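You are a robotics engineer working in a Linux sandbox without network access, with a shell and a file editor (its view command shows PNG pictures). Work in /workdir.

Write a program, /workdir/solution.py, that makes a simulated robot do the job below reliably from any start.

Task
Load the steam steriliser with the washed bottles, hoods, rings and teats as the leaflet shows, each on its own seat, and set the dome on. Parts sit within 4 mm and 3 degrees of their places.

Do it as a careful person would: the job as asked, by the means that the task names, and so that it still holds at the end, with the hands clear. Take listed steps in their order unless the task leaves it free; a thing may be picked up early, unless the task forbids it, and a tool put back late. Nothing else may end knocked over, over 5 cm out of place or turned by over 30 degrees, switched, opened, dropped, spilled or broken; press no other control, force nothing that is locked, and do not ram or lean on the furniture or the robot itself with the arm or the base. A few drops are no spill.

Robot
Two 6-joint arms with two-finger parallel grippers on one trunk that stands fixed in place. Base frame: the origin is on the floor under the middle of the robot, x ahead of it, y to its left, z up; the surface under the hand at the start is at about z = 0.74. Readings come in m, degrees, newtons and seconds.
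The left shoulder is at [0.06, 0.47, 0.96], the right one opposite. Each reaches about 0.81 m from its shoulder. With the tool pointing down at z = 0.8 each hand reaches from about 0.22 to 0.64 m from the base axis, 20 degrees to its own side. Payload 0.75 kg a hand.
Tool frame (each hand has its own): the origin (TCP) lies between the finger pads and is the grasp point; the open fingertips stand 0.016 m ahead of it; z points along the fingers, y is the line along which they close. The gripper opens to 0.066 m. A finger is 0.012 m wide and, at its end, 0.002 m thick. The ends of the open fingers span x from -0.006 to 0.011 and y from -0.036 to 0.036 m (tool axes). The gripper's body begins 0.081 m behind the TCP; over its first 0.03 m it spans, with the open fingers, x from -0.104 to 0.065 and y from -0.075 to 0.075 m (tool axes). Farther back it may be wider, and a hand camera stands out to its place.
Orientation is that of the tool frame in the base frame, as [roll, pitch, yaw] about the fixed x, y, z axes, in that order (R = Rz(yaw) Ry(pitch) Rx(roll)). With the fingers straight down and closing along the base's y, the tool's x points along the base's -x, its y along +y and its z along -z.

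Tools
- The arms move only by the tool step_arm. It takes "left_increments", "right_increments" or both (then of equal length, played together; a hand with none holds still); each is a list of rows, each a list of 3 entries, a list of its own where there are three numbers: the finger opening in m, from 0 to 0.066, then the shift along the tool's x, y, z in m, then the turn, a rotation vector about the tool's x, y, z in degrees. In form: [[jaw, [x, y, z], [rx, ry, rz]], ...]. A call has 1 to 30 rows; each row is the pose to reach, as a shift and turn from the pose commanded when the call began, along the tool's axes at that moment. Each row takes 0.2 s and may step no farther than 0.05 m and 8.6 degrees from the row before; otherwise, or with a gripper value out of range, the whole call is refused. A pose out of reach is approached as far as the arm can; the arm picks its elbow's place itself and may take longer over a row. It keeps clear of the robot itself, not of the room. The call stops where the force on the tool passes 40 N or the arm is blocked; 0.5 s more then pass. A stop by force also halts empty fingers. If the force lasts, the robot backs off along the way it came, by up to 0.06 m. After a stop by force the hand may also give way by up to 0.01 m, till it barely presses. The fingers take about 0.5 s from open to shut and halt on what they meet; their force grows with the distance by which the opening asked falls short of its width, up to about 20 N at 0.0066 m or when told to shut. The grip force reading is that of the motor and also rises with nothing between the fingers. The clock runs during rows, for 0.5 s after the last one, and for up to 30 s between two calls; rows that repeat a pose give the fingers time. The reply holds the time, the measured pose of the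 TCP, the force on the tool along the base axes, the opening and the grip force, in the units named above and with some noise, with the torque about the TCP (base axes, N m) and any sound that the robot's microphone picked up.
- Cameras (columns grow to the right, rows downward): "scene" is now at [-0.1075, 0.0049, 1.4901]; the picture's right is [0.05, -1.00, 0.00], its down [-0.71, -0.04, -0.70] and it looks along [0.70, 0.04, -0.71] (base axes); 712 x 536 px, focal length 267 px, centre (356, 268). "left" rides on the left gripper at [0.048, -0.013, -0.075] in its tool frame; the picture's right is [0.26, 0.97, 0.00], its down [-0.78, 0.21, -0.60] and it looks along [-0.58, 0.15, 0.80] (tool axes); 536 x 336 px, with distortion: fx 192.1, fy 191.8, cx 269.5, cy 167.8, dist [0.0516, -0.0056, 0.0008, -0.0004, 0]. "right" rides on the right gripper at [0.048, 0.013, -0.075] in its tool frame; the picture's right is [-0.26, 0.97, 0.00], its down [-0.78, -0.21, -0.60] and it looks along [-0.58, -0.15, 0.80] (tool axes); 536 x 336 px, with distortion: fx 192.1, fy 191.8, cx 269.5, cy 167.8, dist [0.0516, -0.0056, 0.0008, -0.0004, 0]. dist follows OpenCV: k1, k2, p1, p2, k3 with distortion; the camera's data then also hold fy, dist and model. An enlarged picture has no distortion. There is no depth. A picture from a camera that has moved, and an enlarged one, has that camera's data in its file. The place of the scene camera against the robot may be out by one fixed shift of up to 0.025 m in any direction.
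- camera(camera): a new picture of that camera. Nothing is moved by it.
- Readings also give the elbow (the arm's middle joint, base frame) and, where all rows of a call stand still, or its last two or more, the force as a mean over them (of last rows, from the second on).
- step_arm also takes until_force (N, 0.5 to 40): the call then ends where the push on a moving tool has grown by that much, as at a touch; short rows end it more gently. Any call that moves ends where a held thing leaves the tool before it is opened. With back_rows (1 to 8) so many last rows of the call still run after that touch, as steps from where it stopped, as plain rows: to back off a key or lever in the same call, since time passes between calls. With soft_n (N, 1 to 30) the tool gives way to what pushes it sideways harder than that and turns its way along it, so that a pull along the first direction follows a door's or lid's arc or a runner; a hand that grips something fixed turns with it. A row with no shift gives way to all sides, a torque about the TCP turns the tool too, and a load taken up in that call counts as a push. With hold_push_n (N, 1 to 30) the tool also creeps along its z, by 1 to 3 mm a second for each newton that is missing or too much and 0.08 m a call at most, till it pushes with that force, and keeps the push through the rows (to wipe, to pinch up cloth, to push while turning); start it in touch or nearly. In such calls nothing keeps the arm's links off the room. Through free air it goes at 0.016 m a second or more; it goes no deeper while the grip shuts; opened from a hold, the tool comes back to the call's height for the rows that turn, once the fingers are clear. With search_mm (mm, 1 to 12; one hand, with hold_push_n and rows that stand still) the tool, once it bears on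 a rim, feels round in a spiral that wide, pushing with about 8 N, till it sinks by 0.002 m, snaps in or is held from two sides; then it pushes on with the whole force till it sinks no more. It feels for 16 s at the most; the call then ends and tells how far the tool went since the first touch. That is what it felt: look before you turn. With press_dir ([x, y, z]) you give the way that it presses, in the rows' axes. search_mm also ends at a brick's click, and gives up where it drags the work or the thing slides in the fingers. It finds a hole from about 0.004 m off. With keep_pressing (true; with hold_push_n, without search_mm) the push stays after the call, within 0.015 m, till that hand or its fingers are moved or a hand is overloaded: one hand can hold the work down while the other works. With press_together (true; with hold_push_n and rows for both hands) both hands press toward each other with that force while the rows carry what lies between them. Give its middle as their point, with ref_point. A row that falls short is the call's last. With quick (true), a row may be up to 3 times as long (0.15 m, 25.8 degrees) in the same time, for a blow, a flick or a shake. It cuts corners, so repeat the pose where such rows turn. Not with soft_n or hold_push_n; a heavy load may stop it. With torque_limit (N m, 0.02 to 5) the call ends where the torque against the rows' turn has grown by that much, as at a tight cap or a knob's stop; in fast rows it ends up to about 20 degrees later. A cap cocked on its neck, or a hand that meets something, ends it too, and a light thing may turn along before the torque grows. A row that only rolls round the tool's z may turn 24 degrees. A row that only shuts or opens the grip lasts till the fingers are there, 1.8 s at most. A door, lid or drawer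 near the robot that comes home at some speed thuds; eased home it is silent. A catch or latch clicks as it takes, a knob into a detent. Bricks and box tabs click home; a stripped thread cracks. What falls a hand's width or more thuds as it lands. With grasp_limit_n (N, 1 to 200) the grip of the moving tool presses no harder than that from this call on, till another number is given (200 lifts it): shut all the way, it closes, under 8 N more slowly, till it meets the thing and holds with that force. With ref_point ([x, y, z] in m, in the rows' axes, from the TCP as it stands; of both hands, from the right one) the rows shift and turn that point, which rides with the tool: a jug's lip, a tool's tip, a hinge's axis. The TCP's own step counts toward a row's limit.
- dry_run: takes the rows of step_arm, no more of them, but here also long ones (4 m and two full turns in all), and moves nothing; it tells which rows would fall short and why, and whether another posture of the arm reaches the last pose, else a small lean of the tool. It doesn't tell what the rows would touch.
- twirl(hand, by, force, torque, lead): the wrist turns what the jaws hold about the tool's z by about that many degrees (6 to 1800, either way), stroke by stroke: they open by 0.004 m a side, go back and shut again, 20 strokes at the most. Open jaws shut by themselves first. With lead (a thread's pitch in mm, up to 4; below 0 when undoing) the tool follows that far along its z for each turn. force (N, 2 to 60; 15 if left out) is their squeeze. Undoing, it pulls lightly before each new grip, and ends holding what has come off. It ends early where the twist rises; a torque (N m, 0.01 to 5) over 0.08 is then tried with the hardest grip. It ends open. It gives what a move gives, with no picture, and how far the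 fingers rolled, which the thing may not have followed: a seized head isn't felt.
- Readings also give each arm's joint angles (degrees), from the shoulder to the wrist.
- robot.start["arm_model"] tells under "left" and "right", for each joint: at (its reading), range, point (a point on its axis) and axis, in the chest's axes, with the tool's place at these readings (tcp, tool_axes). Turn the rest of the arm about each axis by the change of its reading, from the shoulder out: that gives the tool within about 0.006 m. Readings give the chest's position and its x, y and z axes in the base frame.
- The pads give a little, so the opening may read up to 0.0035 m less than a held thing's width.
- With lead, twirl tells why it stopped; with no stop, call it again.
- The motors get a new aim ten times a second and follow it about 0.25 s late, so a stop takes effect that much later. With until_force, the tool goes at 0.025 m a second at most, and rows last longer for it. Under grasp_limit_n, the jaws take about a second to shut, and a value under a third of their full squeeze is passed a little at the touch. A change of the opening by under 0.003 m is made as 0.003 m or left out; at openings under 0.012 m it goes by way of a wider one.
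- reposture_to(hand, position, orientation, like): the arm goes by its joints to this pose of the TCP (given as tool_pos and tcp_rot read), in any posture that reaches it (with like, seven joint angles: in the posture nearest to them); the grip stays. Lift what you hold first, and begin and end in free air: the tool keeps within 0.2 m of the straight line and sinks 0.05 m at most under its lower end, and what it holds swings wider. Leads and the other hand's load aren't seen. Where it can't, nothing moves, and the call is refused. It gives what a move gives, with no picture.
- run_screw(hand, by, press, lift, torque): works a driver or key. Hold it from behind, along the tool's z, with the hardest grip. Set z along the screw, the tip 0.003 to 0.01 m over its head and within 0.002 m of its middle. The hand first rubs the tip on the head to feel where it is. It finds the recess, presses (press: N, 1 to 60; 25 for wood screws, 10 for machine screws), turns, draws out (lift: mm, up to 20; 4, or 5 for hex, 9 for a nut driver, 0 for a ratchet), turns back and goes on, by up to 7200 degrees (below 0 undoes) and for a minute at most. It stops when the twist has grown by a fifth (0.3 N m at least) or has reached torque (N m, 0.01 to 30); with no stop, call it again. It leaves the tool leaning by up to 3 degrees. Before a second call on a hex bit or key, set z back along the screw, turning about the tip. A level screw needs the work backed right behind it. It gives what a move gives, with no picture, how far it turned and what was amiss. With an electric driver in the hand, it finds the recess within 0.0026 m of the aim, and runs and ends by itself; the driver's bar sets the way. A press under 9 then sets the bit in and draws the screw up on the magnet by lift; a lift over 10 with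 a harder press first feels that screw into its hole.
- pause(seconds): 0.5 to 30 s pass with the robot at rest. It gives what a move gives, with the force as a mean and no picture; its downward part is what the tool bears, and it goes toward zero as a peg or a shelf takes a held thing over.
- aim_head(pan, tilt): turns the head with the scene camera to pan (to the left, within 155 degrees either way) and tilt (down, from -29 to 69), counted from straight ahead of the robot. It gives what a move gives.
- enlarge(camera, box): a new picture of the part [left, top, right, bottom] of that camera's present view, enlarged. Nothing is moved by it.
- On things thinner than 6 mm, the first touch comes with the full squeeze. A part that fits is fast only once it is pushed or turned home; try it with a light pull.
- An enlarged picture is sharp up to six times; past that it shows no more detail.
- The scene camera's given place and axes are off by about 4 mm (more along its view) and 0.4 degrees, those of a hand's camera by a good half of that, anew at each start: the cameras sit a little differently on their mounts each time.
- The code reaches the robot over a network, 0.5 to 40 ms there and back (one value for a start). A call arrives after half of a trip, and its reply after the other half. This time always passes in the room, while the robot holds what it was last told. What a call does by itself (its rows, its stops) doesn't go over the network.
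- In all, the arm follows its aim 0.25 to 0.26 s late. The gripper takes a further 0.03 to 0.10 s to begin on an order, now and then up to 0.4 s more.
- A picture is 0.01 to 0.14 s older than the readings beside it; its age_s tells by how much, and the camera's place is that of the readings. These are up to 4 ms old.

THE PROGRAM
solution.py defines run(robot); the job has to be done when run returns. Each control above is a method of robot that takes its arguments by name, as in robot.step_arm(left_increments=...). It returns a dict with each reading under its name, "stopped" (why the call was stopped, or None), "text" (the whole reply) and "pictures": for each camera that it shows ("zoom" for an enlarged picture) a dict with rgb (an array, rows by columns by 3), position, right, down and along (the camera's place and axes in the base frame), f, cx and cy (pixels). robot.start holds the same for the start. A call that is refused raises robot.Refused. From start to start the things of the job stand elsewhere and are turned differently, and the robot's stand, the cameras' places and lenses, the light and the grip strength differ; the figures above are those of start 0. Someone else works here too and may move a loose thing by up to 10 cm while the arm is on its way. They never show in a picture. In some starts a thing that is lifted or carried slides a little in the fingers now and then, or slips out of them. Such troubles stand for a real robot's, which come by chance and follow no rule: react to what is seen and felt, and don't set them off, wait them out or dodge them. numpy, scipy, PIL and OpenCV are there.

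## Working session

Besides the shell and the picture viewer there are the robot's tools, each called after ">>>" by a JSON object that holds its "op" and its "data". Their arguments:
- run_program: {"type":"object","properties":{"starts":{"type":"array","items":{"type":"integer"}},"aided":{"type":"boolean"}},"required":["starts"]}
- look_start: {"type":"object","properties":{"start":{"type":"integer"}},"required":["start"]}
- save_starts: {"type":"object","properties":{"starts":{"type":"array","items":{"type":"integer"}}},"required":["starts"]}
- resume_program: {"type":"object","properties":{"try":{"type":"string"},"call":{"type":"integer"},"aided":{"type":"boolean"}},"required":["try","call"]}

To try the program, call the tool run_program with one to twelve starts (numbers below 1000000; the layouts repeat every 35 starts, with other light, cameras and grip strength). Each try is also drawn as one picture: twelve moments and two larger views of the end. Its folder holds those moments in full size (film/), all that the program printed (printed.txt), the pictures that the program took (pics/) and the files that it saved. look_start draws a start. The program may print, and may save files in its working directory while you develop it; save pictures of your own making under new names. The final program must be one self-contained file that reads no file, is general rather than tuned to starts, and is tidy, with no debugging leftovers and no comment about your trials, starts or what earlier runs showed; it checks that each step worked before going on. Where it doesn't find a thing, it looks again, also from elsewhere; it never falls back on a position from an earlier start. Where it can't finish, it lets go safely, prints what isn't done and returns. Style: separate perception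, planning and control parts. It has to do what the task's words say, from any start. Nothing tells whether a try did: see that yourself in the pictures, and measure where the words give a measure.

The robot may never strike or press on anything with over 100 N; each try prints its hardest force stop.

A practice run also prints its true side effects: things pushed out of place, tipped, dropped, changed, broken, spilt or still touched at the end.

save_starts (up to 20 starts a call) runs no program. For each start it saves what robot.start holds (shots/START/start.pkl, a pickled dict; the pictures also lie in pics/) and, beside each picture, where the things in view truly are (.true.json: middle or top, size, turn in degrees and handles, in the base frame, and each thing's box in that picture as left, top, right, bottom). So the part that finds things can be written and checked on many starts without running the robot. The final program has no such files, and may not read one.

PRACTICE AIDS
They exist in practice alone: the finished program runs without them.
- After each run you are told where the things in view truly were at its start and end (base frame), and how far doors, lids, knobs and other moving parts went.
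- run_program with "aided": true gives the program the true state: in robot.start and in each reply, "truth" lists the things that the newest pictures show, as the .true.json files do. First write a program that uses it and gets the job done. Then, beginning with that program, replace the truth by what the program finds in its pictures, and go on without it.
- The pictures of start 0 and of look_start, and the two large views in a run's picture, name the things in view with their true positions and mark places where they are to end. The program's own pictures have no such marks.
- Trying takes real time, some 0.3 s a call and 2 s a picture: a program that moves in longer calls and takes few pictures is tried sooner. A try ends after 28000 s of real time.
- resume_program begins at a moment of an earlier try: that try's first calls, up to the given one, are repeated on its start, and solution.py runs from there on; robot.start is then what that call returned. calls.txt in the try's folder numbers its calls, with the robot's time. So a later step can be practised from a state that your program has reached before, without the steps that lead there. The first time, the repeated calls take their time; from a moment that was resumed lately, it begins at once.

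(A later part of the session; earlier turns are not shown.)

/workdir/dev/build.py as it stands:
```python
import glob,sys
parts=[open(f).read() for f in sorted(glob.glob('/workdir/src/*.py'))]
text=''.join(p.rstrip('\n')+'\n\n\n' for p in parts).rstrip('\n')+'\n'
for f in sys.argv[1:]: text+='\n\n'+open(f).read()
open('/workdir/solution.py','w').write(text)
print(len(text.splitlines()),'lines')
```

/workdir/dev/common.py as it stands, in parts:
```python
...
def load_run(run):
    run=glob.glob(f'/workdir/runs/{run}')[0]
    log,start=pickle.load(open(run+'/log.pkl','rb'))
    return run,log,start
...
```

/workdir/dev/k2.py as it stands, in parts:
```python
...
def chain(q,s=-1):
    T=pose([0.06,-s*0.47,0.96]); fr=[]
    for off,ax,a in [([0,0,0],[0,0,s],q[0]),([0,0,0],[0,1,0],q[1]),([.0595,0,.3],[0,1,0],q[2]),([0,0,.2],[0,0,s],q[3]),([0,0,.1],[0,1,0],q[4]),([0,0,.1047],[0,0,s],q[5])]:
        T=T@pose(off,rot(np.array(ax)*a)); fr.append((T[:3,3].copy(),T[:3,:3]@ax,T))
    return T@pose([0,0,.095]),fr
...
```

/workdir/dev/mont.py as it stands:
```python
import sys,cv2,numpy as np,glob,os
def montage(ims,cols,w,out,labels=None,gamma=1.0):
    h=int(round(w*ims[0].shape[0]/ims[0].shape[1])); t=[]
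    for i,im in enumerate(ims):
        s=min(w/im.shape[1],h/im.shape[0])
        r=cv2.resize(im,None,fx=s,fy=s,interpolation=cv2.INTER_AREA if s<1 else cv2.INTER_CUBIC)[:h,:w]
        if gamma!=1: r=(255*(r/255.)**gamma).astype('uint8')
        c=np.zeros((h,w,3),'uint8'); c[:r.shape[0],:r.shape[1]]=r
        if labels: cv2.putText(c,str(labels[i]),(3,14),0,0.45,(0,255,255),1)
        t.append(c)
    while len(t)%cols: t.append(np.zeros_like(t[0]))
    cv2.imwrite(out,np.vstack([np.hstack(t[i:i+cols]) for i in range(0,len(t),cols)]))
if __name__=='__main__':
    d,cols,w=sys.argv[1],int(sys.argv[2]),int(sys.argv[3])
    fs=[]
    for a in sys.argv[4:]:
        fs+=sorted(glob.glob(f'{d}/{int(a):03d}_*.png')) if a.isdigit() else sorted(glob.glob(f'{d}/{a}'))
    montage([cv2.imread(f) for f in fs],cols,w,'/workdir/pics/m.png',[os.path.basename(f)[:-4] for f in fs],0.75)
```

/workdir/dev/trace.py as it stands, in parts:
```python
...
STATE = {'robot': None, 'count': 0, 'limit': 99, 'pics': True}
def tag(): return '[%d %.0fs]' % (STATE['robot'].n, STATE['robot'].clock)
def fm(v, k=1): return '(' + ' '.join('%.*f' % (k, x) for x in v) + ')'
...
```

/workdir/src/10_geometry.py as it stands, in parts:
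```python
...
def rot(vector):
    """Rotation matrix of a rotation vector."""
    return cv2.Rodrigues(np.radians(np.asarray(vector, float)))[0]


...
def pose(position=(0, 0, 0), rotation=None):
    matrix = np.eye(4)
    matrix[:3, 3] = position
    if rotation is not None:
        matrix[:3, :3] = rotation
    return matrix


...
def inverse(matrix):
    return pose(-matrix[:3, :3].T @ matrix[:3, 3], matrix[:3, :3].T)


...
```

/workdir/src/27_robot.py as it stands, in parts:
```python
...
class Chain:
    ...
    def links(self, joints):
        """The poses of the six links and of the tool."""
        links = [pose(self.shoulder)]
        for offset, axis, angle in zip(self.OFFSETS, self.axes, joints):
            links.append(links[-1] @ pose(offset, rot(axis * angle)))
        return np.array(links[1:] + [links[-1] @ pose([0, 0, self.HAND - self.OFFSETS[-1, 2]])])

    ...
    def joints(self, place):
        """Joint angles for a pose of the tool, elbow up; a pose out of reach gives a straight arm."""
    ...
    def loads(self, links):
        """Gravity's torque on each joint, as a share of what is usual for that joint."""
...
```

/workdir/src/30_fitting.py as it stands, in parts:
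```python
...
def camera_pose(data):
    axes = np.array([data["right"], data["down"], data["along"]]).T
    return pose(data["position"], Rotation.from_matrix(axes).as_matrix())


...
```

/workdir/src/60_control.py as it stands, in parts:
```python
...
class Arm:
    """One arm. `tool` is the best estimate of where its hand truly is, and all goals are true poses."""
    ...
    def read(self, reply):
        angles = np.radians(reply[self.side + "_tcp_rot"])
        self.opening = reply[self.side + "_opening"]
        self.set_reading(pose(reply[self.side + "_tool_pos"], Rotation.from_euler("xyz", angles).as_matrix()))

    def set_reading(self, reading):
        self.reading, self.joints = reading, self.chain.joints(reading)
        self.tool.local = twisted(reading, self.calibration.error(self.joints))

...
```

>>> {"op": "run_program", "data": {"starts": [3]}}

```text
start 3: the program ran to its end; ended at 97 s after 69 calls; force stops 0; side effects: none; picture: runs/008_start3/film.png
truly, at the start (base frame, m): steam steriliser middle [0.376, 0.1, 0.832], turned -90.0 degrees; purple washed hood middle [0.418, 0.511, 0.767], turned -90.0 degrees; purple washed ring middle [0.344, 0.511, 0.754], turned -90.0 degrees; purple washed bottle middle [0.5, 0.437, 0.79], turned 90.0 degrees; amber teat middle [0.276, 0.511, 0.765], turned -90.0 degrees; purple washed hood middle [0.418, 0.437, 0.767], turned -90.0 degrees; purple washed ring middle [0.344, 0.437, 0.754], turned -90.0 degrees; amber teat middle [0.276, 0.437, 0.765], turned -90.0 degrees; purple washed bottle middle [0.5, 0.511, 0.79], turned 90.0 degrees; purple washed bottle middle [0.5, 0.363, 0.79], turned 90.0 degrees; purple washed hood middle [0.418, 0.363, 0.767], turned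 -90.0 degrees; purple washed ring middle [0.344, 0.363, 0.754], turned -90.0 degrees; upper rack middle [0.286, -0.151, 0.762], turned -89.0 degrees; amber teat middle [0.276, 0.363, 0.765], turned -90.0 degrees; purple washed bottle middle [0.5, 0.289, 0.79], turned 90.0 degrees; purple washed hood middle [0.418, 0.289, 0.767], turned -90.0 degrees
truly, at the end (base frame, m): steam steriliser middle [0.376, 0.1, 0.832], turned -90.0 degrees; purple washed hood middle [0.376, 0.028, 0.823], turned 20.0 degrees; purple washed ring middle [0.344, 0.511, 0.754], turned -90.0 degrees; purple washed bottle middle [0.5, 0.437, 0.79], turned 90.0 degrees; amber teat middle [0.276, 0.511, 0.765], turned -90.0 degrees; purple washed hood middle [0.448, 0.101, 0.823], turned 150.0 degrees; purple washed ring middle [0.344, 0.437, 0.754], turned -90.0 degrees; amber teat middle [0.276, 0.437, 0.765], turned -90.0 degrees; purple washed bottle middle [0.5, 0.511, 0.79], turned 90.0 degrees; purple washed bottle middle [0.5, 0.363, 0.79], turned 90.0 degrees; purple washed hood middle [0.418, 0.363, 0.767], turned -90.0 degrees; purple washed ring middle [0.344, 0.363, 0.754], turned -90.0 degrees; upper rack middle [0.286, -0.151, 0.762], turned -89.0 degrees; amber teat middle [0.276, 0.363, 0.765], turned -90.0 degrees; purple washed bottle middle [0.5, 0.289, 0.79], turned 90.0 degrees; purple washed hood middle [0.418, 0.289, 0.767], turned -90.0 degrees
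s]   orient l True sup 0.81 n 231 chi 0.4 (-0.1 -0.2 -0.0 0.0 0.0 0.0) sd (0.2 0.2 0.1 0.1 0.1 0.1)
[48 68s]   refit hood held True sup 0.61 n 43 chi 1.4 (0.1 -1.6 0.5 0.5 1.7 0.0) sd (0.4 0.2 0.8 1.0 1.0)
[48 68s] PUT hood grip error (-0.3 -0.1 0.0 0.5 1.6 -0.7)
[49 74s]   travel l True sigma 3.3 left (-5.2 -3.6 -66.6 -1.1 1.1 -0.9)
[50 74s]   orient l True sup 0.78 n 572 chi 0.5 (-0.6 -0.3 -0.4 0.1 0.2 -0.1) sd (0.2 0.1 0.2 0.0 0.1 0.0)
[50 74s]   refit hood held True sup 0.75 n 51 chi 1.0 (-0.2 -0.0 0.4 -1.1 1.6 0.0) sd (0.4 0.3 0.5 0.8 0.7)
[51 76s]   bring 1 calls, z 126.8 left (-1.4 -1.1 -0.2 0.0 0.1 -0.4) F [11.0, -8.7, 0.2] jaw 48.6
[52 78s]   bring 1 calls, z 71.2 left (-0.3 -0.9 -0.4 -0.1 0.1 0.0) F [2.2, -0.5, 2.3] jaw 48.6
[53 78s]   orient l True sup 0.74 n 373 chi 1.3 (-0.2 0.4 0.0 0.0 0.0 0.2) sd (0.1 0.1 0.2 0.0 0.1 0.1)
[53 78s]   refit hood held True sup 0.73 n 51 chi 0.3 (-0.2 -0.1 -0.4 -0.3 -0.3 0.0) sd (0.3 0.3 0.5 0.8 0.7)
[54 79s]   bring 1 calls, z 71.2 left (-0.6 -0.8 0.8 0.1 0.1 0.0) F [-7.9, 5.6, 0.2] jaw 48.6
[55 79s]   orient l True sup 0.75 n 375 chi 0.4 (0.1 0.0 -0.0 -0.0 0.0 0.0) sd (0.1 0.1 0.1 0.0 0.1 0.1)
[55 79s]   refit hood held True sup 0.73 n 52 chi 0.1 (-0.0 -0.0 -0.1 -0.1 -0.0 0.0) sd (0.3 0.2 0.5 0.8 0.7)
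[59 83s]   bring 4 calls, z 71.2 left (1.0 -0.2 -0.6 -0.1 -0.1 0.1) F [10.3, -7.7, -1.6] jaw 48.6
[60 83s]   orient l True sup 0.71 n 363 chi 0.4 (-0.0 0.1 0.0 0.0 -0.0 0.0) sd (0.1 0.1 0.1 0.0 0.1 0.1)
[60 83s]   refit hood held True sup 0.72 n 51 chi 0.1 (0.0 0.0 0.1 0.1 0.1 0.0) sd (0.3 0.2 0.5 0.8 0.7)
[62 85s]   bring 2 calls, z 61.7 left (0.9 -0.5 0.9 -0.2 -0.3 -0.1) F [-8.0, 6.3, 0.4] jaw 48.4
[63 85s]   orient l True sup 0.74 n 322 chi 0.5 (0.0 0.1 0.1 -0.0 0.0 0.0) sd (0.1 0.1 0.1 0.0 0.1 0.1)
[63 85s]   refit hood held True sup 0.70 n 50 chi 0.7 (0.5 0.0 0.3 0.1 -1.2 -0.0) sd (0.3 0.3 0.5 0.8 0.8)
[64 87s]   jaw 0.061 {} -> 0.0605 0.2
[65 87s]   orient l True sup 0.69 n 388 chi 0.5 (0.0 0.1 -0.0 -0.0 0.0 -0.0) sd (0.1 0.1 0.1 0.0 0.1 0.1)
[65 87s]   refit hood  True sup 0.70 n 49 chi 0.5 (0.1 0.7 0.0 -0.3 0.0 0.0) sd (0.3 0.2 0.5 0.8 0.8)
[66 89s]   travel l True sigma 0.4 left (-0.6 0.3 -39.7 0.1 0.0 0.1)
[67 89s]   orient l True sup 0.77 n 719 chi 0.7 (-0.0 -0.3 -0.2 -0.0 0.0 -0.0) sd (0.1 0.1 0.1 0.0 0.1 0.0)
[67 89s]   refit hood  True sup 0.61 n 43 chi 0.5 (0.1 0.7 -0.1 -0.2 0.1 -0.0) sd (0.4 0.3 0.8 1.3 1.2)
[69 97s]   travel l True sigma 2.5 left (-0.6 1.7 4.3 1.5 -0.4 0.2)
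END [69 97s] real 108
```

```bash
cd /workdir && head -52 runs/008_start3/printed.txt | cut -c1-170; ls runs/008_start3; python3 dev/mont.py runs/008_start3 3 660 'v0[0-3]*.jpg'
```

```text
[1 4s]   travel l True sigma 21.8 left (1.0 -1.4 0.4 0.9 0.1 0.1)
[2 9s]   travel r True sigma 21.6 left (3.4 0.9 2.4 -1.4 0.2 -0.3)
[10 9s]   refit steriliser  True sup 0.87 n 961 chi 0.7 (-0.2 -0.4 0.2 -0.4 0.0 -0.1) sd (0.3 0.1 0.3 0.1 0.1 0.1)
[10 9s] PICK hood left tilt 10 yaws -40 70 (0.412 0.508 0.744) -> (0.371 0.026 0.800)
[11 19s]   travel l True sigma 29.0 left (-3.2 5.6 -143.5 0.1 0.3 0.3)
[12 19s]   orient l True sup 0.79 n 555 chi 0.8 (-5.3 -4.5 -1.0 -0.8 0.7 -1.6) sd (0.5 0.3 0.4 0.1 0.1 0.1)
[13 21s]   travel l True sigma 5.0 left (1.6 8.1 -71.6 -0.1 -0.0 1.2)
[14 21s]   orient l True sup 0.85 n 417 chi 0.3 (0.3 0.2 0.2 -0.0 -0.0 -0.0) sd (0.3 0.2 0.2 0.1 0.1 0.1)
[14 21s]   refit hood  True sup 0.47 n 32 chi 0.0 (-0.0 0.1 0.0 0.0 0.0 0.0) sd (0.2 0.3)
[15 22s]   bring 1 calls, z 110.4 left (-0.0 0.1 -0.7 -0.1 0.1 0.1) F [-2.9, -0.4, 1.0] jaw 60.9
[17 26s]   bring 2 calls, z 38.4 left (-0.0 -0.1 1.0 -0.2 0.1 -0.5) F [1.1, 0.9, 1.6] jaw 60.9
[18 26s]   orient l True sup 0.84 n 250 chi 0.5 (-0.2 -0.2 -0.1 -0.0 0.0 -0.1) sd (0.1 0.2 0.1 0.1 0.1 0.1)
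[18 26s]   refit hood  True sup 0.53 n 35 chi 0.2 (0.3 -0.2 0.0 0.0 0.0 0.0) sd (0.2 0.2)
[19 28s]   jaw 0 {'grasp_limit_n': 10} -> 0.0486 8.5
[21 30s]   orient l True sup 0.81 n 239 chi 0.5 (-0.1 -0.1 -0.1 -0.0 -0.0 0.0) sd (0.1 0.1 0.1 0.1 0.1 0.1)
[21 30s]   refit hood held True sup 0.53 n 35 chi 0.9 (-0.5 -1.1 0.2 0.4 0.7 -0.0) sd (0.3 0.2 0.9 1.3 1.1)
[21 30s] PUT hood grip error (-1.9 0.1 -1.4 0.0 0.6 0.3)
[23 38s]   travel l False sigma 13.7 left (-9.2 -29.2 -161.2 -0.9 1.1 5.4)
[24 38s]   orient l True sup 0.78 n 744 chi 0.5 (3.8 1.0 0.2 0.1 -0.1 -0.3) sd (0.5 0.3 0.3 0.1 0.1 0.1)
[25 41s]   travel l True sigma 2.4 left (0.2 -1.4 -41.7 0.2 0.3 -0.3)
[26 41s]   orient l True sup 0.77 n 859 chi 1.9 (2.2 -0.9 0.2 0.0 0.3 0.1) sd (0.1 0.1 0.1 0.0 0.0 0.0)
[26 41s]   refit hood held True sup 0.62 n 41 chi 0.5 (0.1 -0.0 -0.3 -0.8 0.5 -0.0) sd (0.2 0.4 0.7 1.1 1.5)
[27 42s]   bring 1 calls, z 101.9 left (-1.8 -0.7 1.9 0.0 0.2 0.1) F [-2.3, 3.1, 0.2] jaw 48.6
[29 45s]   bring 2 calls, z 71.2 left (0.2 -0.9 1.0 -0.1 -0.0 -0.1) F [6.6, -11.4, -2.3] jaw 48.6
[30 45s]   orient l True sup 0.79 n 856 chi 0.4 (0.0 0.0 0.0 0.0 0.0 0.0) sd (0.1 0.1 0.1 0.0 0.1 0.0)
[30 45s]   refit hood held True sup 0.65 n 43 chi 0.1 (-0.0 -0.0 0.1 -0.0 0.1 0.0) sd (0.3 0.4 0.8 0.9 1.4)
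[33 48s]   bring 3 calls, z 61.7 left (0.1 0.1 0.9 0.1 -0.1 -0.1) F [2.0, -3.6, 2.3] jaw 48.6
[34 48s]   orient l True sup 0.80 n 798 chi 1.0 (0.1 0.1 -0.3 -0.0 0.0 0.0) sd (0.1 0.1 0.1 0.0 0.1 0.0)
[34 48s]   refit hood held True sup 0.55 n 36 chi 0.3 (-0.1 -0.3 0.1 -0.3 0.3 0.0) sd (0.2 0.4 0.8 1.0 1.4)
[35 50s]   jaw 0.061 {} -> 0.0607 0.0
[36 50s]   orient l True sup 0.78 n 881 chi 0.7 (-0.1 -0.1 0.0 0.0 -0.0 -0.0) sd (0.1 0.1 0.1 0.0 0.0 0.0)
[36 50s]   refit hood  True sup 0.57 n 39 chi 0.6 (-0.1 -0.6 -0.1 -0.8 0.4 -0.0) sd (0.3 0.4 0.8 1.1 1.4)
[37 52s]   travel l True sigma 0.4 left (0.9 -1.3 -27.7 -0.6 -0.3 -0.2)
[38 52s]   orient l True sup 0.78 n 1131 chi 0.4 (0.1 0.0 0.2 -0.0 -0.0 -0.0) sd (0.1 0.1 0.1 0.0 0.0 0.0)
[38 52s]   refit hood  True sup 0.49 n 33 chi 0.5 (-0.2 -0.7 0.1 -0.5 0.2 -0.0) sd (0.3 0.4 1.1 1.4 1.8)
[38 52s] PICK hood left tilt 20 yaws -40 -160 (0.412 0.434 0.744) -> (0.442 0.097 0.800)
[39 59s]   travel l True sigma 2.6 left (5.8 3.2 -43.5 0.6 -0.8 -0.1)
[40 59s]   orient l True sup 0.83 n 382 chi 0.4 (0.3 -0.1 0.6 0.0 -0.0 0.1) sd (0.2 0.2 0.1 0.1 0.1 0.1)
[40 59s]   refit hood  True sup 0.59 n 41 chi 0.0 (0.1 0.1 0.0 0.0 0.0 0.0) sd (0.1 0.2)
[41 60s]   bring 1 calls, z 82.4 left (1.0 1.2 0.9 -0.0 0.1 0.2) F [-2.4, 0.0, 1.3] jaw 60.7
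[44 64s]   bring 3 calls, z 38.5 left (0.3 0.8 0.0 -0.1 -0.2 0.4) F [3.6, -0.9, -3.7] jaw 60.7
[45 64s]   orient l True sup 0.85 n 281 chi 0.3 (-0.0 -0.1 -0.2 0.0 -0.0 -0.1) sd (0.1 0.2 0.1 0.1 0.1 0.1)
[45 64s]   refit hood  True sup 0.63 n 44 chi 0.3 (0.4 -0.3 0.0 0.0 0.0 0.0) sd (0.2 0.2)
[46 66s]   jaw 0 {'grasp_limit_n': 10} -> 0.0486 8.1
[48 68s]   orient l True sup 0.81 n 231 chi 0.4 (-0.1 -0.2 -0.0 0.0 0.0 0.0) sd (0.2 0.2 0.1 0.1 0.1 0.1)
[48 68s]   refit hood held True sup 0.61 n 43 chi 1.4 (0.1 -1.6 0.5 0.5 1.7 0.0) sd (0.4 0.2 0.8 1.0 1.0)
[48 68s] PUT hood grip error (-0.3 -0.1 0.0 0.5 1.6 -0.7)
[49 74s]   travel l True sigma 3.3 left (-5.2 -3.6 -66.6 -1.1 1.1 -0.9)
[50 74s]   orient l True sup 0.78 n 572 chi 0.5 (-0.6 -0.3 -0.4 0.1 0.2 -0.1) sd (0.2 0.1 0.2 0.0 0.1 0.0)
[50 74s]   refit hood held True sup 0.75 n 51 chi 1.0 (-0.2 -0.0 0.4 -1.1 1.6 0.0) sd (0.4 0.3 0.5 0.8 0.7)
[51 76s]   bring 1 calls, z 126.8 left (-1.4 -1.1 -0.2 0.0 0.1 -0.4) F [11.0, -8.7, 0.2] jaw 48.6
[52 78s]   bring 1 calls, z 71.2 left (-0.3 -0.9 -0.4 -0.1 0.1 0.0) F [2.2, -0.5, 2.3] jaw 48.6
calls.txt
film
film.png
log.pkl
pics
printed.txt
solution.py
v010.jpg
v014.jpg
v018.jpg
v021.jpg
v026.jpg
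v030.jpg
v034.jpg
v036.jpg
v038.jpg
v040.jpg
v045.jpg
v048.jpg
v050.jpg
v053.jpg
v055.jpg
v060.jpg
v063.jpg
v065.jpg
v067.jpg
```

View /workdir/pics/m.png

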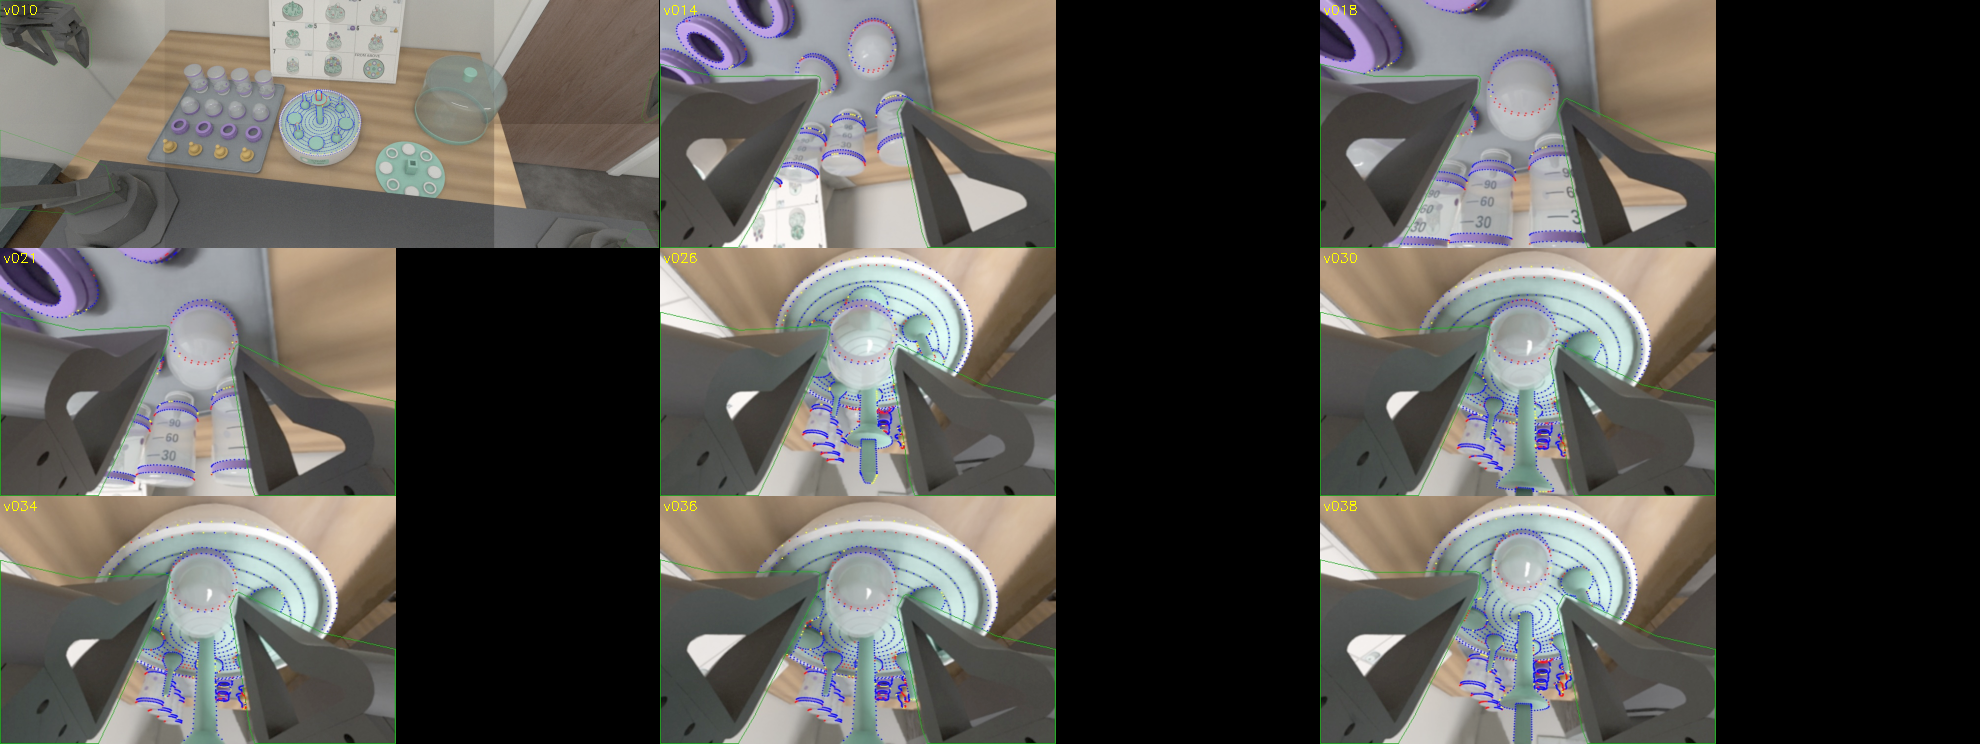

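```bash
cd /workdir && python3 - <<'EOF'
s=open('dev/trace.py').read()
s=s.replace("def tag():","""_print = print
def print(*a):
    with open('trace.txt', 'a') as f: _print(*a, file=f)
    if a and isinstance(a[0], str) and not a[0].startswith('['): _print(*a)
def tag():""")
open('dev/trace.py','w').write(s)
EOF
python3 dev/build.py dev/hooks.py dev/trace.py
```

```text
1422 lines
```

>>> {"op": "run_program", "data": {"starts": [3,0]}}

```text
start 3: the program ran to its end; ended at 21 s after 14 calls; force stops 0; side effects: none; picture: runs/009_start3/film.png
truly, at the start (base frame, m): steam steriliser middle [0.376, 0.1, 0.832], turned -90.0 degrees; purple washed hood middle [0.418, 0.511, 0.767], turned -90.0 degrees; purple washed ring middle [0.344, 0.511, 0.754], turned -90.0 degrees; purple washed bottle middle [0.5, 0.437, 0.79], turned 90.0 degrees; amber teat middle [0.276, 0.511, 0.765], turned -90.0 degrees; purple washed hood middle [0.418, 0.437, 0.767], turned -90.0 degrees; purple washed ring middle [0.344, 0.437, 0.754], turned -90.0 degrees; amber teat middle [0.276, 0.437, 0.765], turned -90.0 degrees; purple washed bottle middle [0.5, 0.511, 0.79], turned 90.0 degrees; purple washed bottle middle [0.5, 0.363, 0.79], turned 90.0 degrees; purple washed hood middle [0.418, 0.363, 0.767], turned -90.0 degrees; purple washed ring middle [0.344, 0.363, 0.754], turned -90.0 degrees; upper rack middle [0.286, -0.151, 0.762], turned -89.0 degrees; amber teat middle [0.276, 0.363, 0.765], turned -90.0 degrees; purple washed bottle middle [0.5, 0.289, 0.79], turned 90.0 degrees; purple washed hood middle [0.418, 0.289, 0.767], turned -90.0 degrees
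truly, at the end (base frame, m): steam steriliser middle [0.376, 0.1, 0.832], turned -90.0 degrees; purple washed hood middle [0.418, 0.511, 0.767], turned -90.0 degrees; purple washed ring middle [0.344, 0.511, 0.754], turned -90.0 degrees; purple washed bottle middle [0.5, 0.437, 0.79], turned 90.0 degrees; amber teat middle [0.276, 0.511, 0.765], turned -90.0 degrees; purple washed hood middle [0.418, 0.437, 0.767], turned -90.0 degrees; purple washed ring middle [0.344, 0.437, 0.754], turned -90.0 degrees; amber teat middle [0.276, 0.437, 0.765], turned -90.0 degrees; purple washed bottle middle [0.5, 0.511, 0.79], turned 90.0 degrees; purple washed bottle middle [0.5, 0.363, 0.79], turned 90.0 degrees; purple washed hood middle [0.418, 0.363, 0.767], turned -90.0 degrees; purple washed ring middle [0.344, 0.363, 0.754], turned -90.0 degrees; upper rack middle [0.286, -0.151, 0.762], turned -89.0 degrees; amber teat middle [0.276, 0.363, 0.765], turned -90.0 degrees; purple washed bottle middle [0.5, 0.289, 0.79], turned 90.0 degrees; purple washed hood middle [0.418, 0.289, 0.767], turned -90.0 degrees
Traceback (most recent call last):
  File "solution.py", line 1415, in run
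    try: _run(robot)
         ~~~~^^^^^^^
  File "solution.py", line 1303, in run
    Job(robot).run()
    ~~~~~~~~~~~~~~^^
  File "solution.py", line 1293, in run
    self.pick(move)
    ~~~~~~~~~^^^^^^
  File "solution.py", line 1367, in <lambda>
    old = getattr(cls, name); setattr(cls, name, lambda *a, **k: f(old, *a, **k))
                                                                 ~^^^^^^^^^^^^^^
  File "solution.py", line 1407, in _
    return old(self, move)
  File "solution.py", line 1240, in pick
    raise Setback(f"the {thing.kind.name} is not where it was")
<run_path>.Setback: the hood is not where it was

END [14 21s] real 22

start 0: the program ran to its end; ended at 22 s after 12 calls; force stops 0; side effects: none; picture: runs/009_start0/film.png
truly, at the start (base frame, m): steam steriliser middle [0.476, 0.05, 0.832], turned -90.0 degrees; purple washed hood middle [0.512, 0.467, 0.767], turned -86.0 degrees; purple washed ring middle [0.438, 0.462, 0.754], turned -86.0 degrees; purple washed bottle middle [0.599, 0.399, 0.79], turned 94.0 degrees; amber teat middle [0.37, 0.457, 0.765], turned -86.0 degrees; purple washed hood middle [0.517, 0.393, 0.767], turned -86.0 degrees; purple washed ring middle [0.443, 0.388, 0.754], turned -86.0 degrees; amber teat middle [0.375, 0.384, 0.765], turned -86.0 degrees; purple washed bottle middle [0.594, 0.473, 0.79], turned 94.0 degrees; purple washed bottle middle [0.604, 0.325, 0.79], turned 94.0 degrees; purple washed hood middle [0.522, 0.32, 0.767], turned -86.0 degrees; purple washed ring middle [0.448, 0.314, 0.754], turned -86.0 degrees; upper rack middle [0.396, -0.185, 0.762], turned -90.0 degrees; amber teat middle [0.38, 0.31, 0.765], turned -86.0 degrees; purple washed bottle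 middle [0.609, 0.251, 0.79], turned 94.0 degrees; purple washed hood middle [0.527, 0.246, 0.767], turned -86.0 degrees
truly, at the end (base frame, m): steam steriliser middle [0.476, 0.05, 0.832], turned -90.0 degrees; purple washed hood middle [0.512, 0.467, 0.767], turned -86.0 degrees; purple washed ring middle [0.438, 0.462, 0.754], turned -86.0 degrees; purple washed bottle middle [0.599, 0.399, 0.79], turned 94.0 degrees; amber teat middle [0.37, 0.457, 0.765], turned -86.0 degrees; purple washed hood middle [0.517, 0.393, 0.767], turned -86.0 degrees; purple washed ring middle [0.443, 0.388, 0.754], turned -86.0 degrees; amber teat middle [0.375, 0.384, 0.765], turned -86.0 degrees; purple washed bottle middle [0.594, 0.473, 0.79], turned 94.0 degrees; purple washed bottle middle [0.604, 0.325, 0.79], turned 94.0 degrees; purple washed hood middle [0.522, 0.32, 0.767], turned -86.0 degrees; purple washed ring middle [0.448, 0.314, 0.754], turned -86.0 degrees; upper rack middle [0.396, -0.185, 0.762], turned -90.0 degrees; amber teat middle [0.38, 0.31, 0.765], turned -86.0 degrees; purple washed bottle middle [0.609, 0.251, 0.79], turned 94.0 degrees; purple washed hood middle [0.527, 0.246, 0.767], turned -86.0 degrees
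Traceback (most recent call last):
  File "solution.py", line 1415, in run
    try: _run(robot)
         ~~~~^^^^^^^
  File "solution.py", line 1303, in run
    Job(robot).run()
    ~~~~~~~~~~~~~~^^
  File "solution.py", line 1293, in run
    self.pick(move)
    ~~~~~~~~~^^^^^^
  File "solution.py", line 1367, in <lambda>
    old = getattr(cls, name); setattr(cls, name, lambda *a, **k: f(old, *a, **k))
                                                                 ~^^^^^^^^^^^^^^
  File "solution.py", line 1407, in _
    return old(self, move)
  File "solution.py", line 1240, in pick
    raise Setback(f"the {thing.kind.name} is not where it was")
<run_path>.Setback: the hood is not where it was

END [12 22s] real 21
```

```bash
cd /workdir; cat runs/009_start3/trace.txt runs/009_start0/trace.txt | grep '^\[' | cut -c1-170; python3 - <<'EOF'
import sys; sys.path.insert(0,'dev')
from mont import *
ims=[cv2.imread(f) for f in ['runs/009_start3/v014.jpg','runs/009_start0/v012.jpg','runs/008_start3/v018.jpg','runs/008_start3/v055.jpg']]
montage(ims,2,900,'pics/m.png')
EOF
```

```text
[1 4s]   travel l True sigma 21.8 left (1.0 -0.8 0.3 0.8 0.1 0.2)
[2 9s]   travel r True sigma 21.6 left (3.3 1.4 2.8 -1.4 0.1 -0.3)
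[10 9s]   refit steriliser  True sup 0.87 n 960 chi 0.7 (-0.2 -0.4 0.2 -0.4 0.1 -0.1) sd (0.3 0.1 0.3 0.1 0.1 0.1)
[10 9s] PICK hood left tilt 10 yaws -40 70 (0.412 0.508 0.744) -> (0.371 0.026 0.800)
[11 19s]   travel l True sigma 29.0 left (-3.2 5.7 -143.3 0.1 0.1 0.1)
[12 19s]   orient l True sup 0.79 n 557 chi 0.8 (-5.3 -4.5 -1.1 -0.9 0.7 -1.6) sd (0.5 0.3 0.4 0.1 0.1 0.1)
[13 21s]   travel l True sigma 5.0 left (1.2 6.7 -71.9 0.1 0.1 1.1)
[14 21s]   orient l True sup 0.83 n 404 chi 0.4 (0.2 0.3 0.3 -0.0 -0.0 -0.0) sd (0.3 0.2 0.2 0.1 0.1 0.1)
[14 21s]   refit hood  False sup 0.39 n 27 chi 0.9 (2.7 -0.0 0.0 0.0 0.0 0.0) sd (0.2 0.3)
[1 4s]   travel l True sigma 21.8 left (-0.1 1.3 2.6 1.0 0.1 0.1)
[2 10s]   travel r True sigma 21.6 left (3.9 0.1 3.2 -1.2 0.0 0.0)
[8 10s]   refit steriliser  True sup 0.90 n 990 chi 0.7 (-0.5 0.3 0.4 0.3 0.1 0.1) sd (0.4 0.1 0.4 0.1 0.1 0.1)
[8 10s] PICK hood left tilt 56 yaws -80 -90 (0.515 0.473 0.744) -> (0.550 0.056 0.800)
[9 20s]   travel l True sigma 29.2 left (-0.4 4.4 -146.3 0.0 -0.1 0.4)
[10 20s]   orient l True sup 0.64 n 962 chi 2.0 (-5.9 1.8 -12.1 4.0 1.8 -2.7) sd (0.3 0.1 0.2 0.0 0.1 0.1)
[11 22s]   travel l True sigma 4.3 left (-0.6 6.4 -69.9 -0.1 0.1 0.8)
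[12 22s]   orient l True sup 0.65 n 771 chi 0.6 (0.2 0.7 -0.3 -0.0 0.0 0.1) sd (0.2 0.1 0.1 0.0 0.1 0.0)
[12 22s]   refit hood  False sup 0.00 n 0 chi 0.0 (0.0 0.0 0.0 0.0 0.0 0.0) sd (3.0 3.0)
```

View /workdir/pics/m.png

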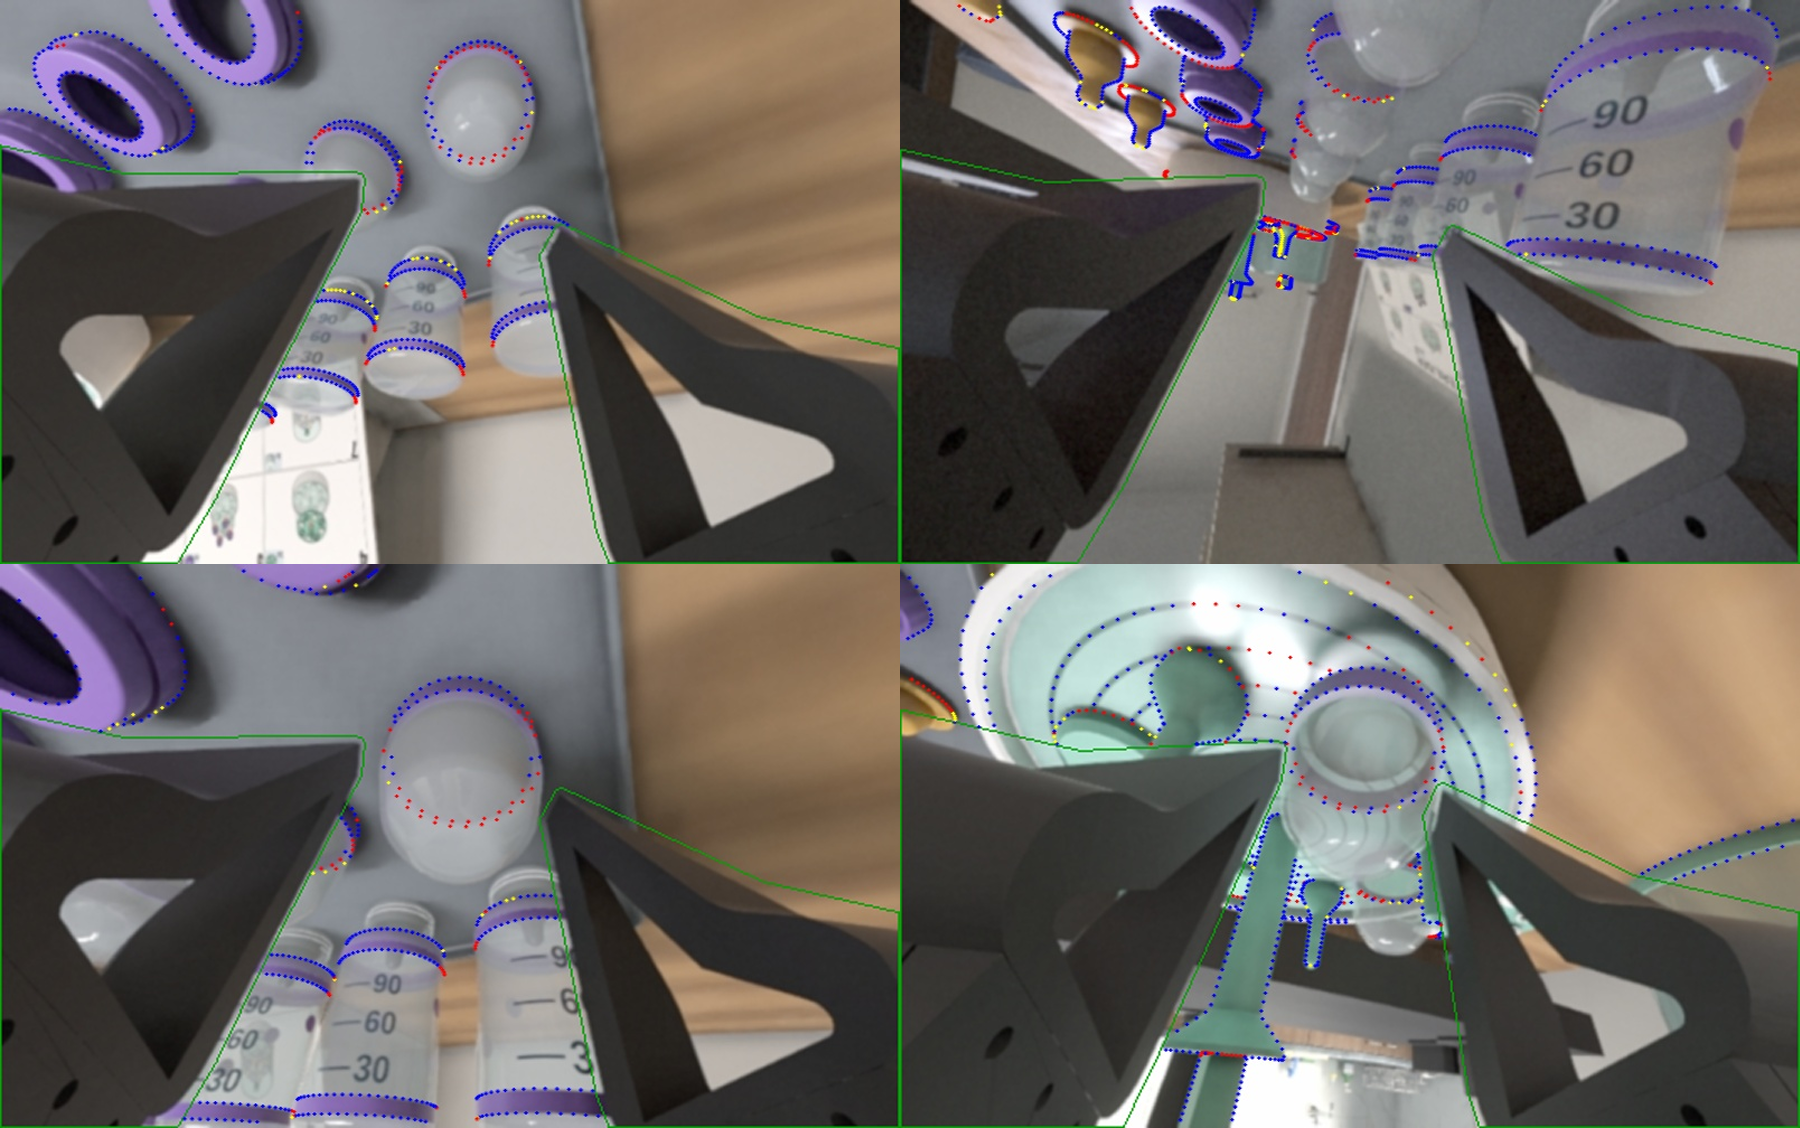

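```bash
cd /workdir && cat > dev/c1.py <<'EOF'
exec(open('dev/common.py').read())
def series(run,side='left'):
    run,log,start=load_run(run)
    class R: pass
    R.start=start; arm=Arm(R,side); cmd=arm.reading; out=[]
    for e in log:
        if e[0]!='call': continue
        if e[2]=='step_arm' and side+'_increments' in e[3]:
            rows=e[3][side+'_increments']; cs=[cmd@pose(r[1],rot(r[2])) for r in rows]; cmd=cs[-1]
            arm.read(e[4]); out.append(('move',e[1],e[4]['clock'],np.array([arm.chain.joints(c) for c in cs]),arm.joints.copy(),arm.chain.loads(arm.chain.links(arm.joints)),arm.reading,cmd))
            if e[4]['stopped']: cmd=arm.reading
        elif e[2]=='camera' and e[3]['camera']==side:
            arm.set_reading(camera_pose(e[4]['pictures'][side])@inverse(arm.given_mount)); out.append(('cam',e[1],e[4].get('clock'),None,arm.joints.copy(),None,arm.reading,cmd))
    return out,arm
if __name__=='__main__':
    np.set_printoptions(precision=2,floatmode='fixed',sign=' ')
    out,arm=series(sys.argv[1]); prev=None
    for k,n,t,cs,q,l,T,C in out:
        if not int(sys.argv[2])<=n<=int(sys.argv[3]): prev=q; continue
        if k=='move': print(n,t,len(cs),'moved',q-prev,'lag',q-cs[-1],'load',l[1:5])
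        else: print(n,t,'  creep',q-prev)
        prev=q
EOF
python3 dev/c1.py 008_start3 11 66
```

```text
11 18.7 17 moved [ 14.69  29.84   6.93   8.54 -43.46 -30.49] lag [-0.31  0.12 -0.03  0.59  0.25 -0.25] load [ 0.70  1.02 -0.23  0.20]
12 None   creep [-0.01  0.04 -0.11 -0.11  0.12 -0.03]
13 21.0 8 moved [  0.25   7.74   6.06   1.01 -14.38  -1.80] lag [ 0.24 -0.25 -0.18  0.52  0.13 -0.31] load [ 0.75  0.87 -0.18  0.21]
14 None   creep [-0.02  0.00 -0.07 -0.09  0.15 -0.01]
15 22.5 4 moved [-1.21  0.13 -0.33  0.10 -0.00 -0.08] lag [ 0.06 -0.30  0.24  0.51  0.28 -0.41] load [ 0.76  0.88 -0.19  0.21]
16 25.4 12 moved [  0.04  11.04   1.96   4.66 -12.46  -5.38] lag [ 0.14 -0.22 -0.68  0.96  0.69 -0.62] load [ 0.83  0.69 -0.15  0.18]
17 26.3 2 moved [ 0.02  0.10  0.61 -0.73 -0.97  1.06] lag [ 0.23 -0.12 -0.43  0.91  0.10 -0.24] load [ 0.83  0.68 -0.14  0.19]
18 None   creep [-0.03  0.03 -0.00 -0.05 -0.01 -0.04]
19 28.1 3 moved [ 0.02  0.03  0.01  0.02  0.31  0.04] lag [ 0.21 -0.06 -0.43  0.88  0.40 -0.25] load [ 0.83  0.68 -0.14  0.18]
20 29.9 6 moved [ 0.04 -1.89 -0.31 -1.09  2.77  1.14] lag [ 0.26  1.29 -0.11  0.92  0.19 -0.45] load [ 0.82  0.71 -0.15  0.17]
21 None   creep [-0.08  0.02 -0.03 -0.05  0.03 -0.09]
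22 34.0 17 moved [ 40.92 -12.29 -10.77 -22.46  20.83 105.44] lag [-0.06 -0.16  0.20  0.15 -0.19 -0.26] load [ 0.78  1.01  0.21  0.25]
23 37.7 16 moved [ 25.22  37.46 -77.80  -1.99  52.92  74.14] lag [-0.03  0.97 -1.66 -0.70  1.06 -0.28] load [ 1.31  1.07  0.33 -0.16]
24 None   creep [ 0.03  0.18 -0.41 -0.01  0.19 -0.10]
25 40.6 11 moved [  1.99   5.61  12.37   2.69 -16.88  11.09] lag [-0.01  0.14 -0.45 -0.53  0.48  0.06] load [ 1.37  1.07  0.28 -0.21]
26 None   creep [ 0.01  0.07 -0.17 -0.04  0.06 -0.06]
27 41.9 3 moved [ 0.46  0.32 -0.11 -1.05  0.25  0.14] lag [-0.14  0.34 -0.39 -0.17  0.13 -0.21] load [ 1.37  1.07  0.30 -0.22]
28 43.8 7 moved [ 0.02  1.87  1.49  0.11 -3.46  0.49] lag [-0.20  0.72 -1.83 -0.57  1.05 -0.53] load [ 1.38  1.06  0.29 -0.22]
29 45.0 3 moved [ 0.09 -0.48  1.64  0.01 -0.79  0.57] lag [-0.17  2.11 -0.93 -0.56  0.60 -0.18] load [ 1.38  1.05  0.29 -0.22]
30 None   creep [ 0.02  0.14 -0.28 -0.01  0.16  0.01]
31 46.5 4 moved [-0.01  0.17  1.10 -0.01 -1.44  0.10] lag [-0.21  0.22 -0.80 -0.06  0.68 -0.28] load [ 1.38  1.05  0.29 -0.22]
32 47.4 2 moved [ 0.01  0.27 -0.29 -0.26 -0.12  0.13] lag [-0.22  0.33 -0.61 -0.28  0.56 -0.14] load [ 1.38  1.05  0.29 -0.22]
33 48.3 2 moved [-0.01  0.03  0.12  0.35 -0.06 -0.02] lag [-0.24  0.36 -0.48 -0.44  0.18 -0.19] load [ 1.38  1.05  0.29 -0.22]
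34 None   creep [ 0.05  0.03 -0.12 -0.05  0.05  0.02]
35 49.8 3 moved [-0.05  0.00  0.14  0.04  0.18 -0.02] lag [-0.25  0.39 -0.46 -0.45  0.40 -0.19] load [ 1.38  1.05  0.29 -0.23]
36 None   creep [ 0.03  0.07 -0.18 -0.05  0.07  0.01]
37 51.8 6 moved [ 0.01 -1.33 -2.78  0.02  4.74 -0.58] lag [-0.21  2.40 -0.74 -0.55  0.70 -0.10] load [ 1.37  1.06  0.29 -0.23]
38 None   creep [ 0.03  0.09 -0.18 -0.02  0.08  0.01]
39 58.9 29 moved [ -59.95  -41.02   83.51   39.23  -61.73 -196.69] lag [ 0.11 -0.28  0.12  0.53  0.52 -0.31] load [ 0.71  0.76 -0.21  0.21]
40 None   creep [ 0.00  0.04 -0.01 -0.12 -0.06  0.01]
41 60.2 3 moved [-0.09  0.46 -0.34  0.12 -0.96 -0.77] lag [ 0.28 -0.25  0.27  1.07  0.30 -0.68] load [ 0.72  0.76 -0.20  0.23]
42 62.5 9 moved [ -0.04   7.73   0.44  11.92  -6.90 -12.56] lag [ 0.35 -0.31 -0.37  0.84  0.33 -0.57] load [ 0.77  0.63 -0.16  0.12]
43 63.4 2 moved [-0.25  0.18  0.01  0.13 -0.04 -0.40] lag [ 0.22 -0.22 -0.49  1.63  0.04 -1.04] load [ 0.77  0.63 -0.16  0.12]
44 64.3 2 moved [ 0.25 -0.04  0.01 -1.37  0.47  1.16] lag [ 0.18  1.13 -0.56  0.58  0.37 -0.24] load [ 0.77  0.63 -0.16  0.12]
45 None   creep [ 0.05  0.02 -0.03 -0.30 -0.04  0.22]
46 66.2 3 moved [ 0.01 -0.06 -0.03  0.73  0.09 -0.64] lag [ 0.24  1.09 -0.62  1.01  0.41 -0.66] load [ 0.77  0.63 -0.16  0.12]
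47 67.9 6 moved [-0.02 -2.83  0.08 -4.88  1.91  5.05] lag [ 0.22  0.85  0.19  0.64  0.00 -0.28] load [ 0.75  0.67 -0.18  0.17]
48 None   creep [-0.00 -0.03 -0.05 -0.38  0.04  0.28]
49 74.0 27 moved [ 38.68  35.33 -89.30 -19.05  76.07 -47.04] lag [-0.01  0.24 -0.67 -0.32  0.51  0.55] load [ 1.38  1.07 -0.43 -0.25]
50 None   creep [-0.02  0.21 -0.42 -0.09  0.27  0.01]
51 75.5 4 moved [ 0.65 -1.48  2.61 -0.29 -1.94 -0.28] lag [-0.15  1.93 -0.86 -0.02  0.44  0.52] load [ 1.37  1.07 -0.42 -0.24]
52 78.0 10 moved [ 0.15  2.37  6.16 -0.25 -8.08 -2.67] lag [-0.11  0.02 -0.65 -0.17  0.41  0.37] load [ 1.37  1.05 -0.41 -0.26]
53 None   creep [-0.03  0.26 -0.48 -0.10  0.30 -0.04]
54 79.1 2 moved [ 0.00  0.39 -0.56  0.14  0.39  0.03] lag [-0.18 -0.04 -0.00 -0.40  0.05 -0.08] load [ 1.38  1.05 -0.41 -0.27]
55 None   creep [-0.00  0.18 -0.36 -0.14  0.17  0.04]
56 80.1 2 moved [ 0.01 -0.16 -0.16  0.13  0.15  0.19] lag [-0.25 -0.02 -0.15 -0.38  0.01 -0.05] load [ 1.38  1.05 -0.41 -0.26]
57 81.0 2 moved [ 0.16  0.27 -0.26  0.02  0.14  0.24] lag [-0.14  0.13 -0.40 -0.36  0.07  0.16] load [ 1.38  1.05 -0.41 -0.26]
58 82.0 2 moved [-0.01 -0.06 -0.11 -0.11  0.53 -0.15] lag [ 0.06  1.96 -1.02 -0.47  0.60  0.44] load [ 1.38  1.05 -0.41 -0.27]
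59 82.9 2 moved [ 0.04 -0.11  0.40  0.01 -0.29 -0.04] lag [ 0.11  1.88 -0.84 -0.46  0.50  0.42] load [ 1.38  1.05 -0.41 -0.27]
60 None   creep [-0.05  0.15 -0.27 -0.10  0.12 -0.01]
61 84.3 4 moved [-0.03 -0.20  2.24  0.27 -2.37 -0.78] lag [ 0.03 -0.53  0.23 -0.35 -0.15  0.09] load [ 1.38  1.04 -0.41 -0.27]
62 85.2 2 moved [ 0.00  0.74 -1.12 -0.04  0.79  0.49] lag [ 0.04 -0.13  0.12 -0.09  0.16  0.10] load [ 1.38  1.04 -0.41 -0.27]
63 None   creep [-0.03  0.24 -0.47 -0.09  0.31  0.02]
64 87.1 3 moved [ 0.03 -0.20  0.47  0.03 -0.25 -0.02] lag [ 0.04 -0.09  0.12 -0.15  0.21  0.09] load [ 1.38  1.04 -0.41 -0.28]
65 None   creep [-0.03  0.21 -0.44 -0.08  0.26  0.03]
66 89.0 6 moved [-0.03 -2.01 -3.83  0.07  5.60  1.56] lag [-0.02  1.92 -0.26 -0.35  0.25 -0.00] load [ 1.38  1.06 -0.42 -0.26]
```

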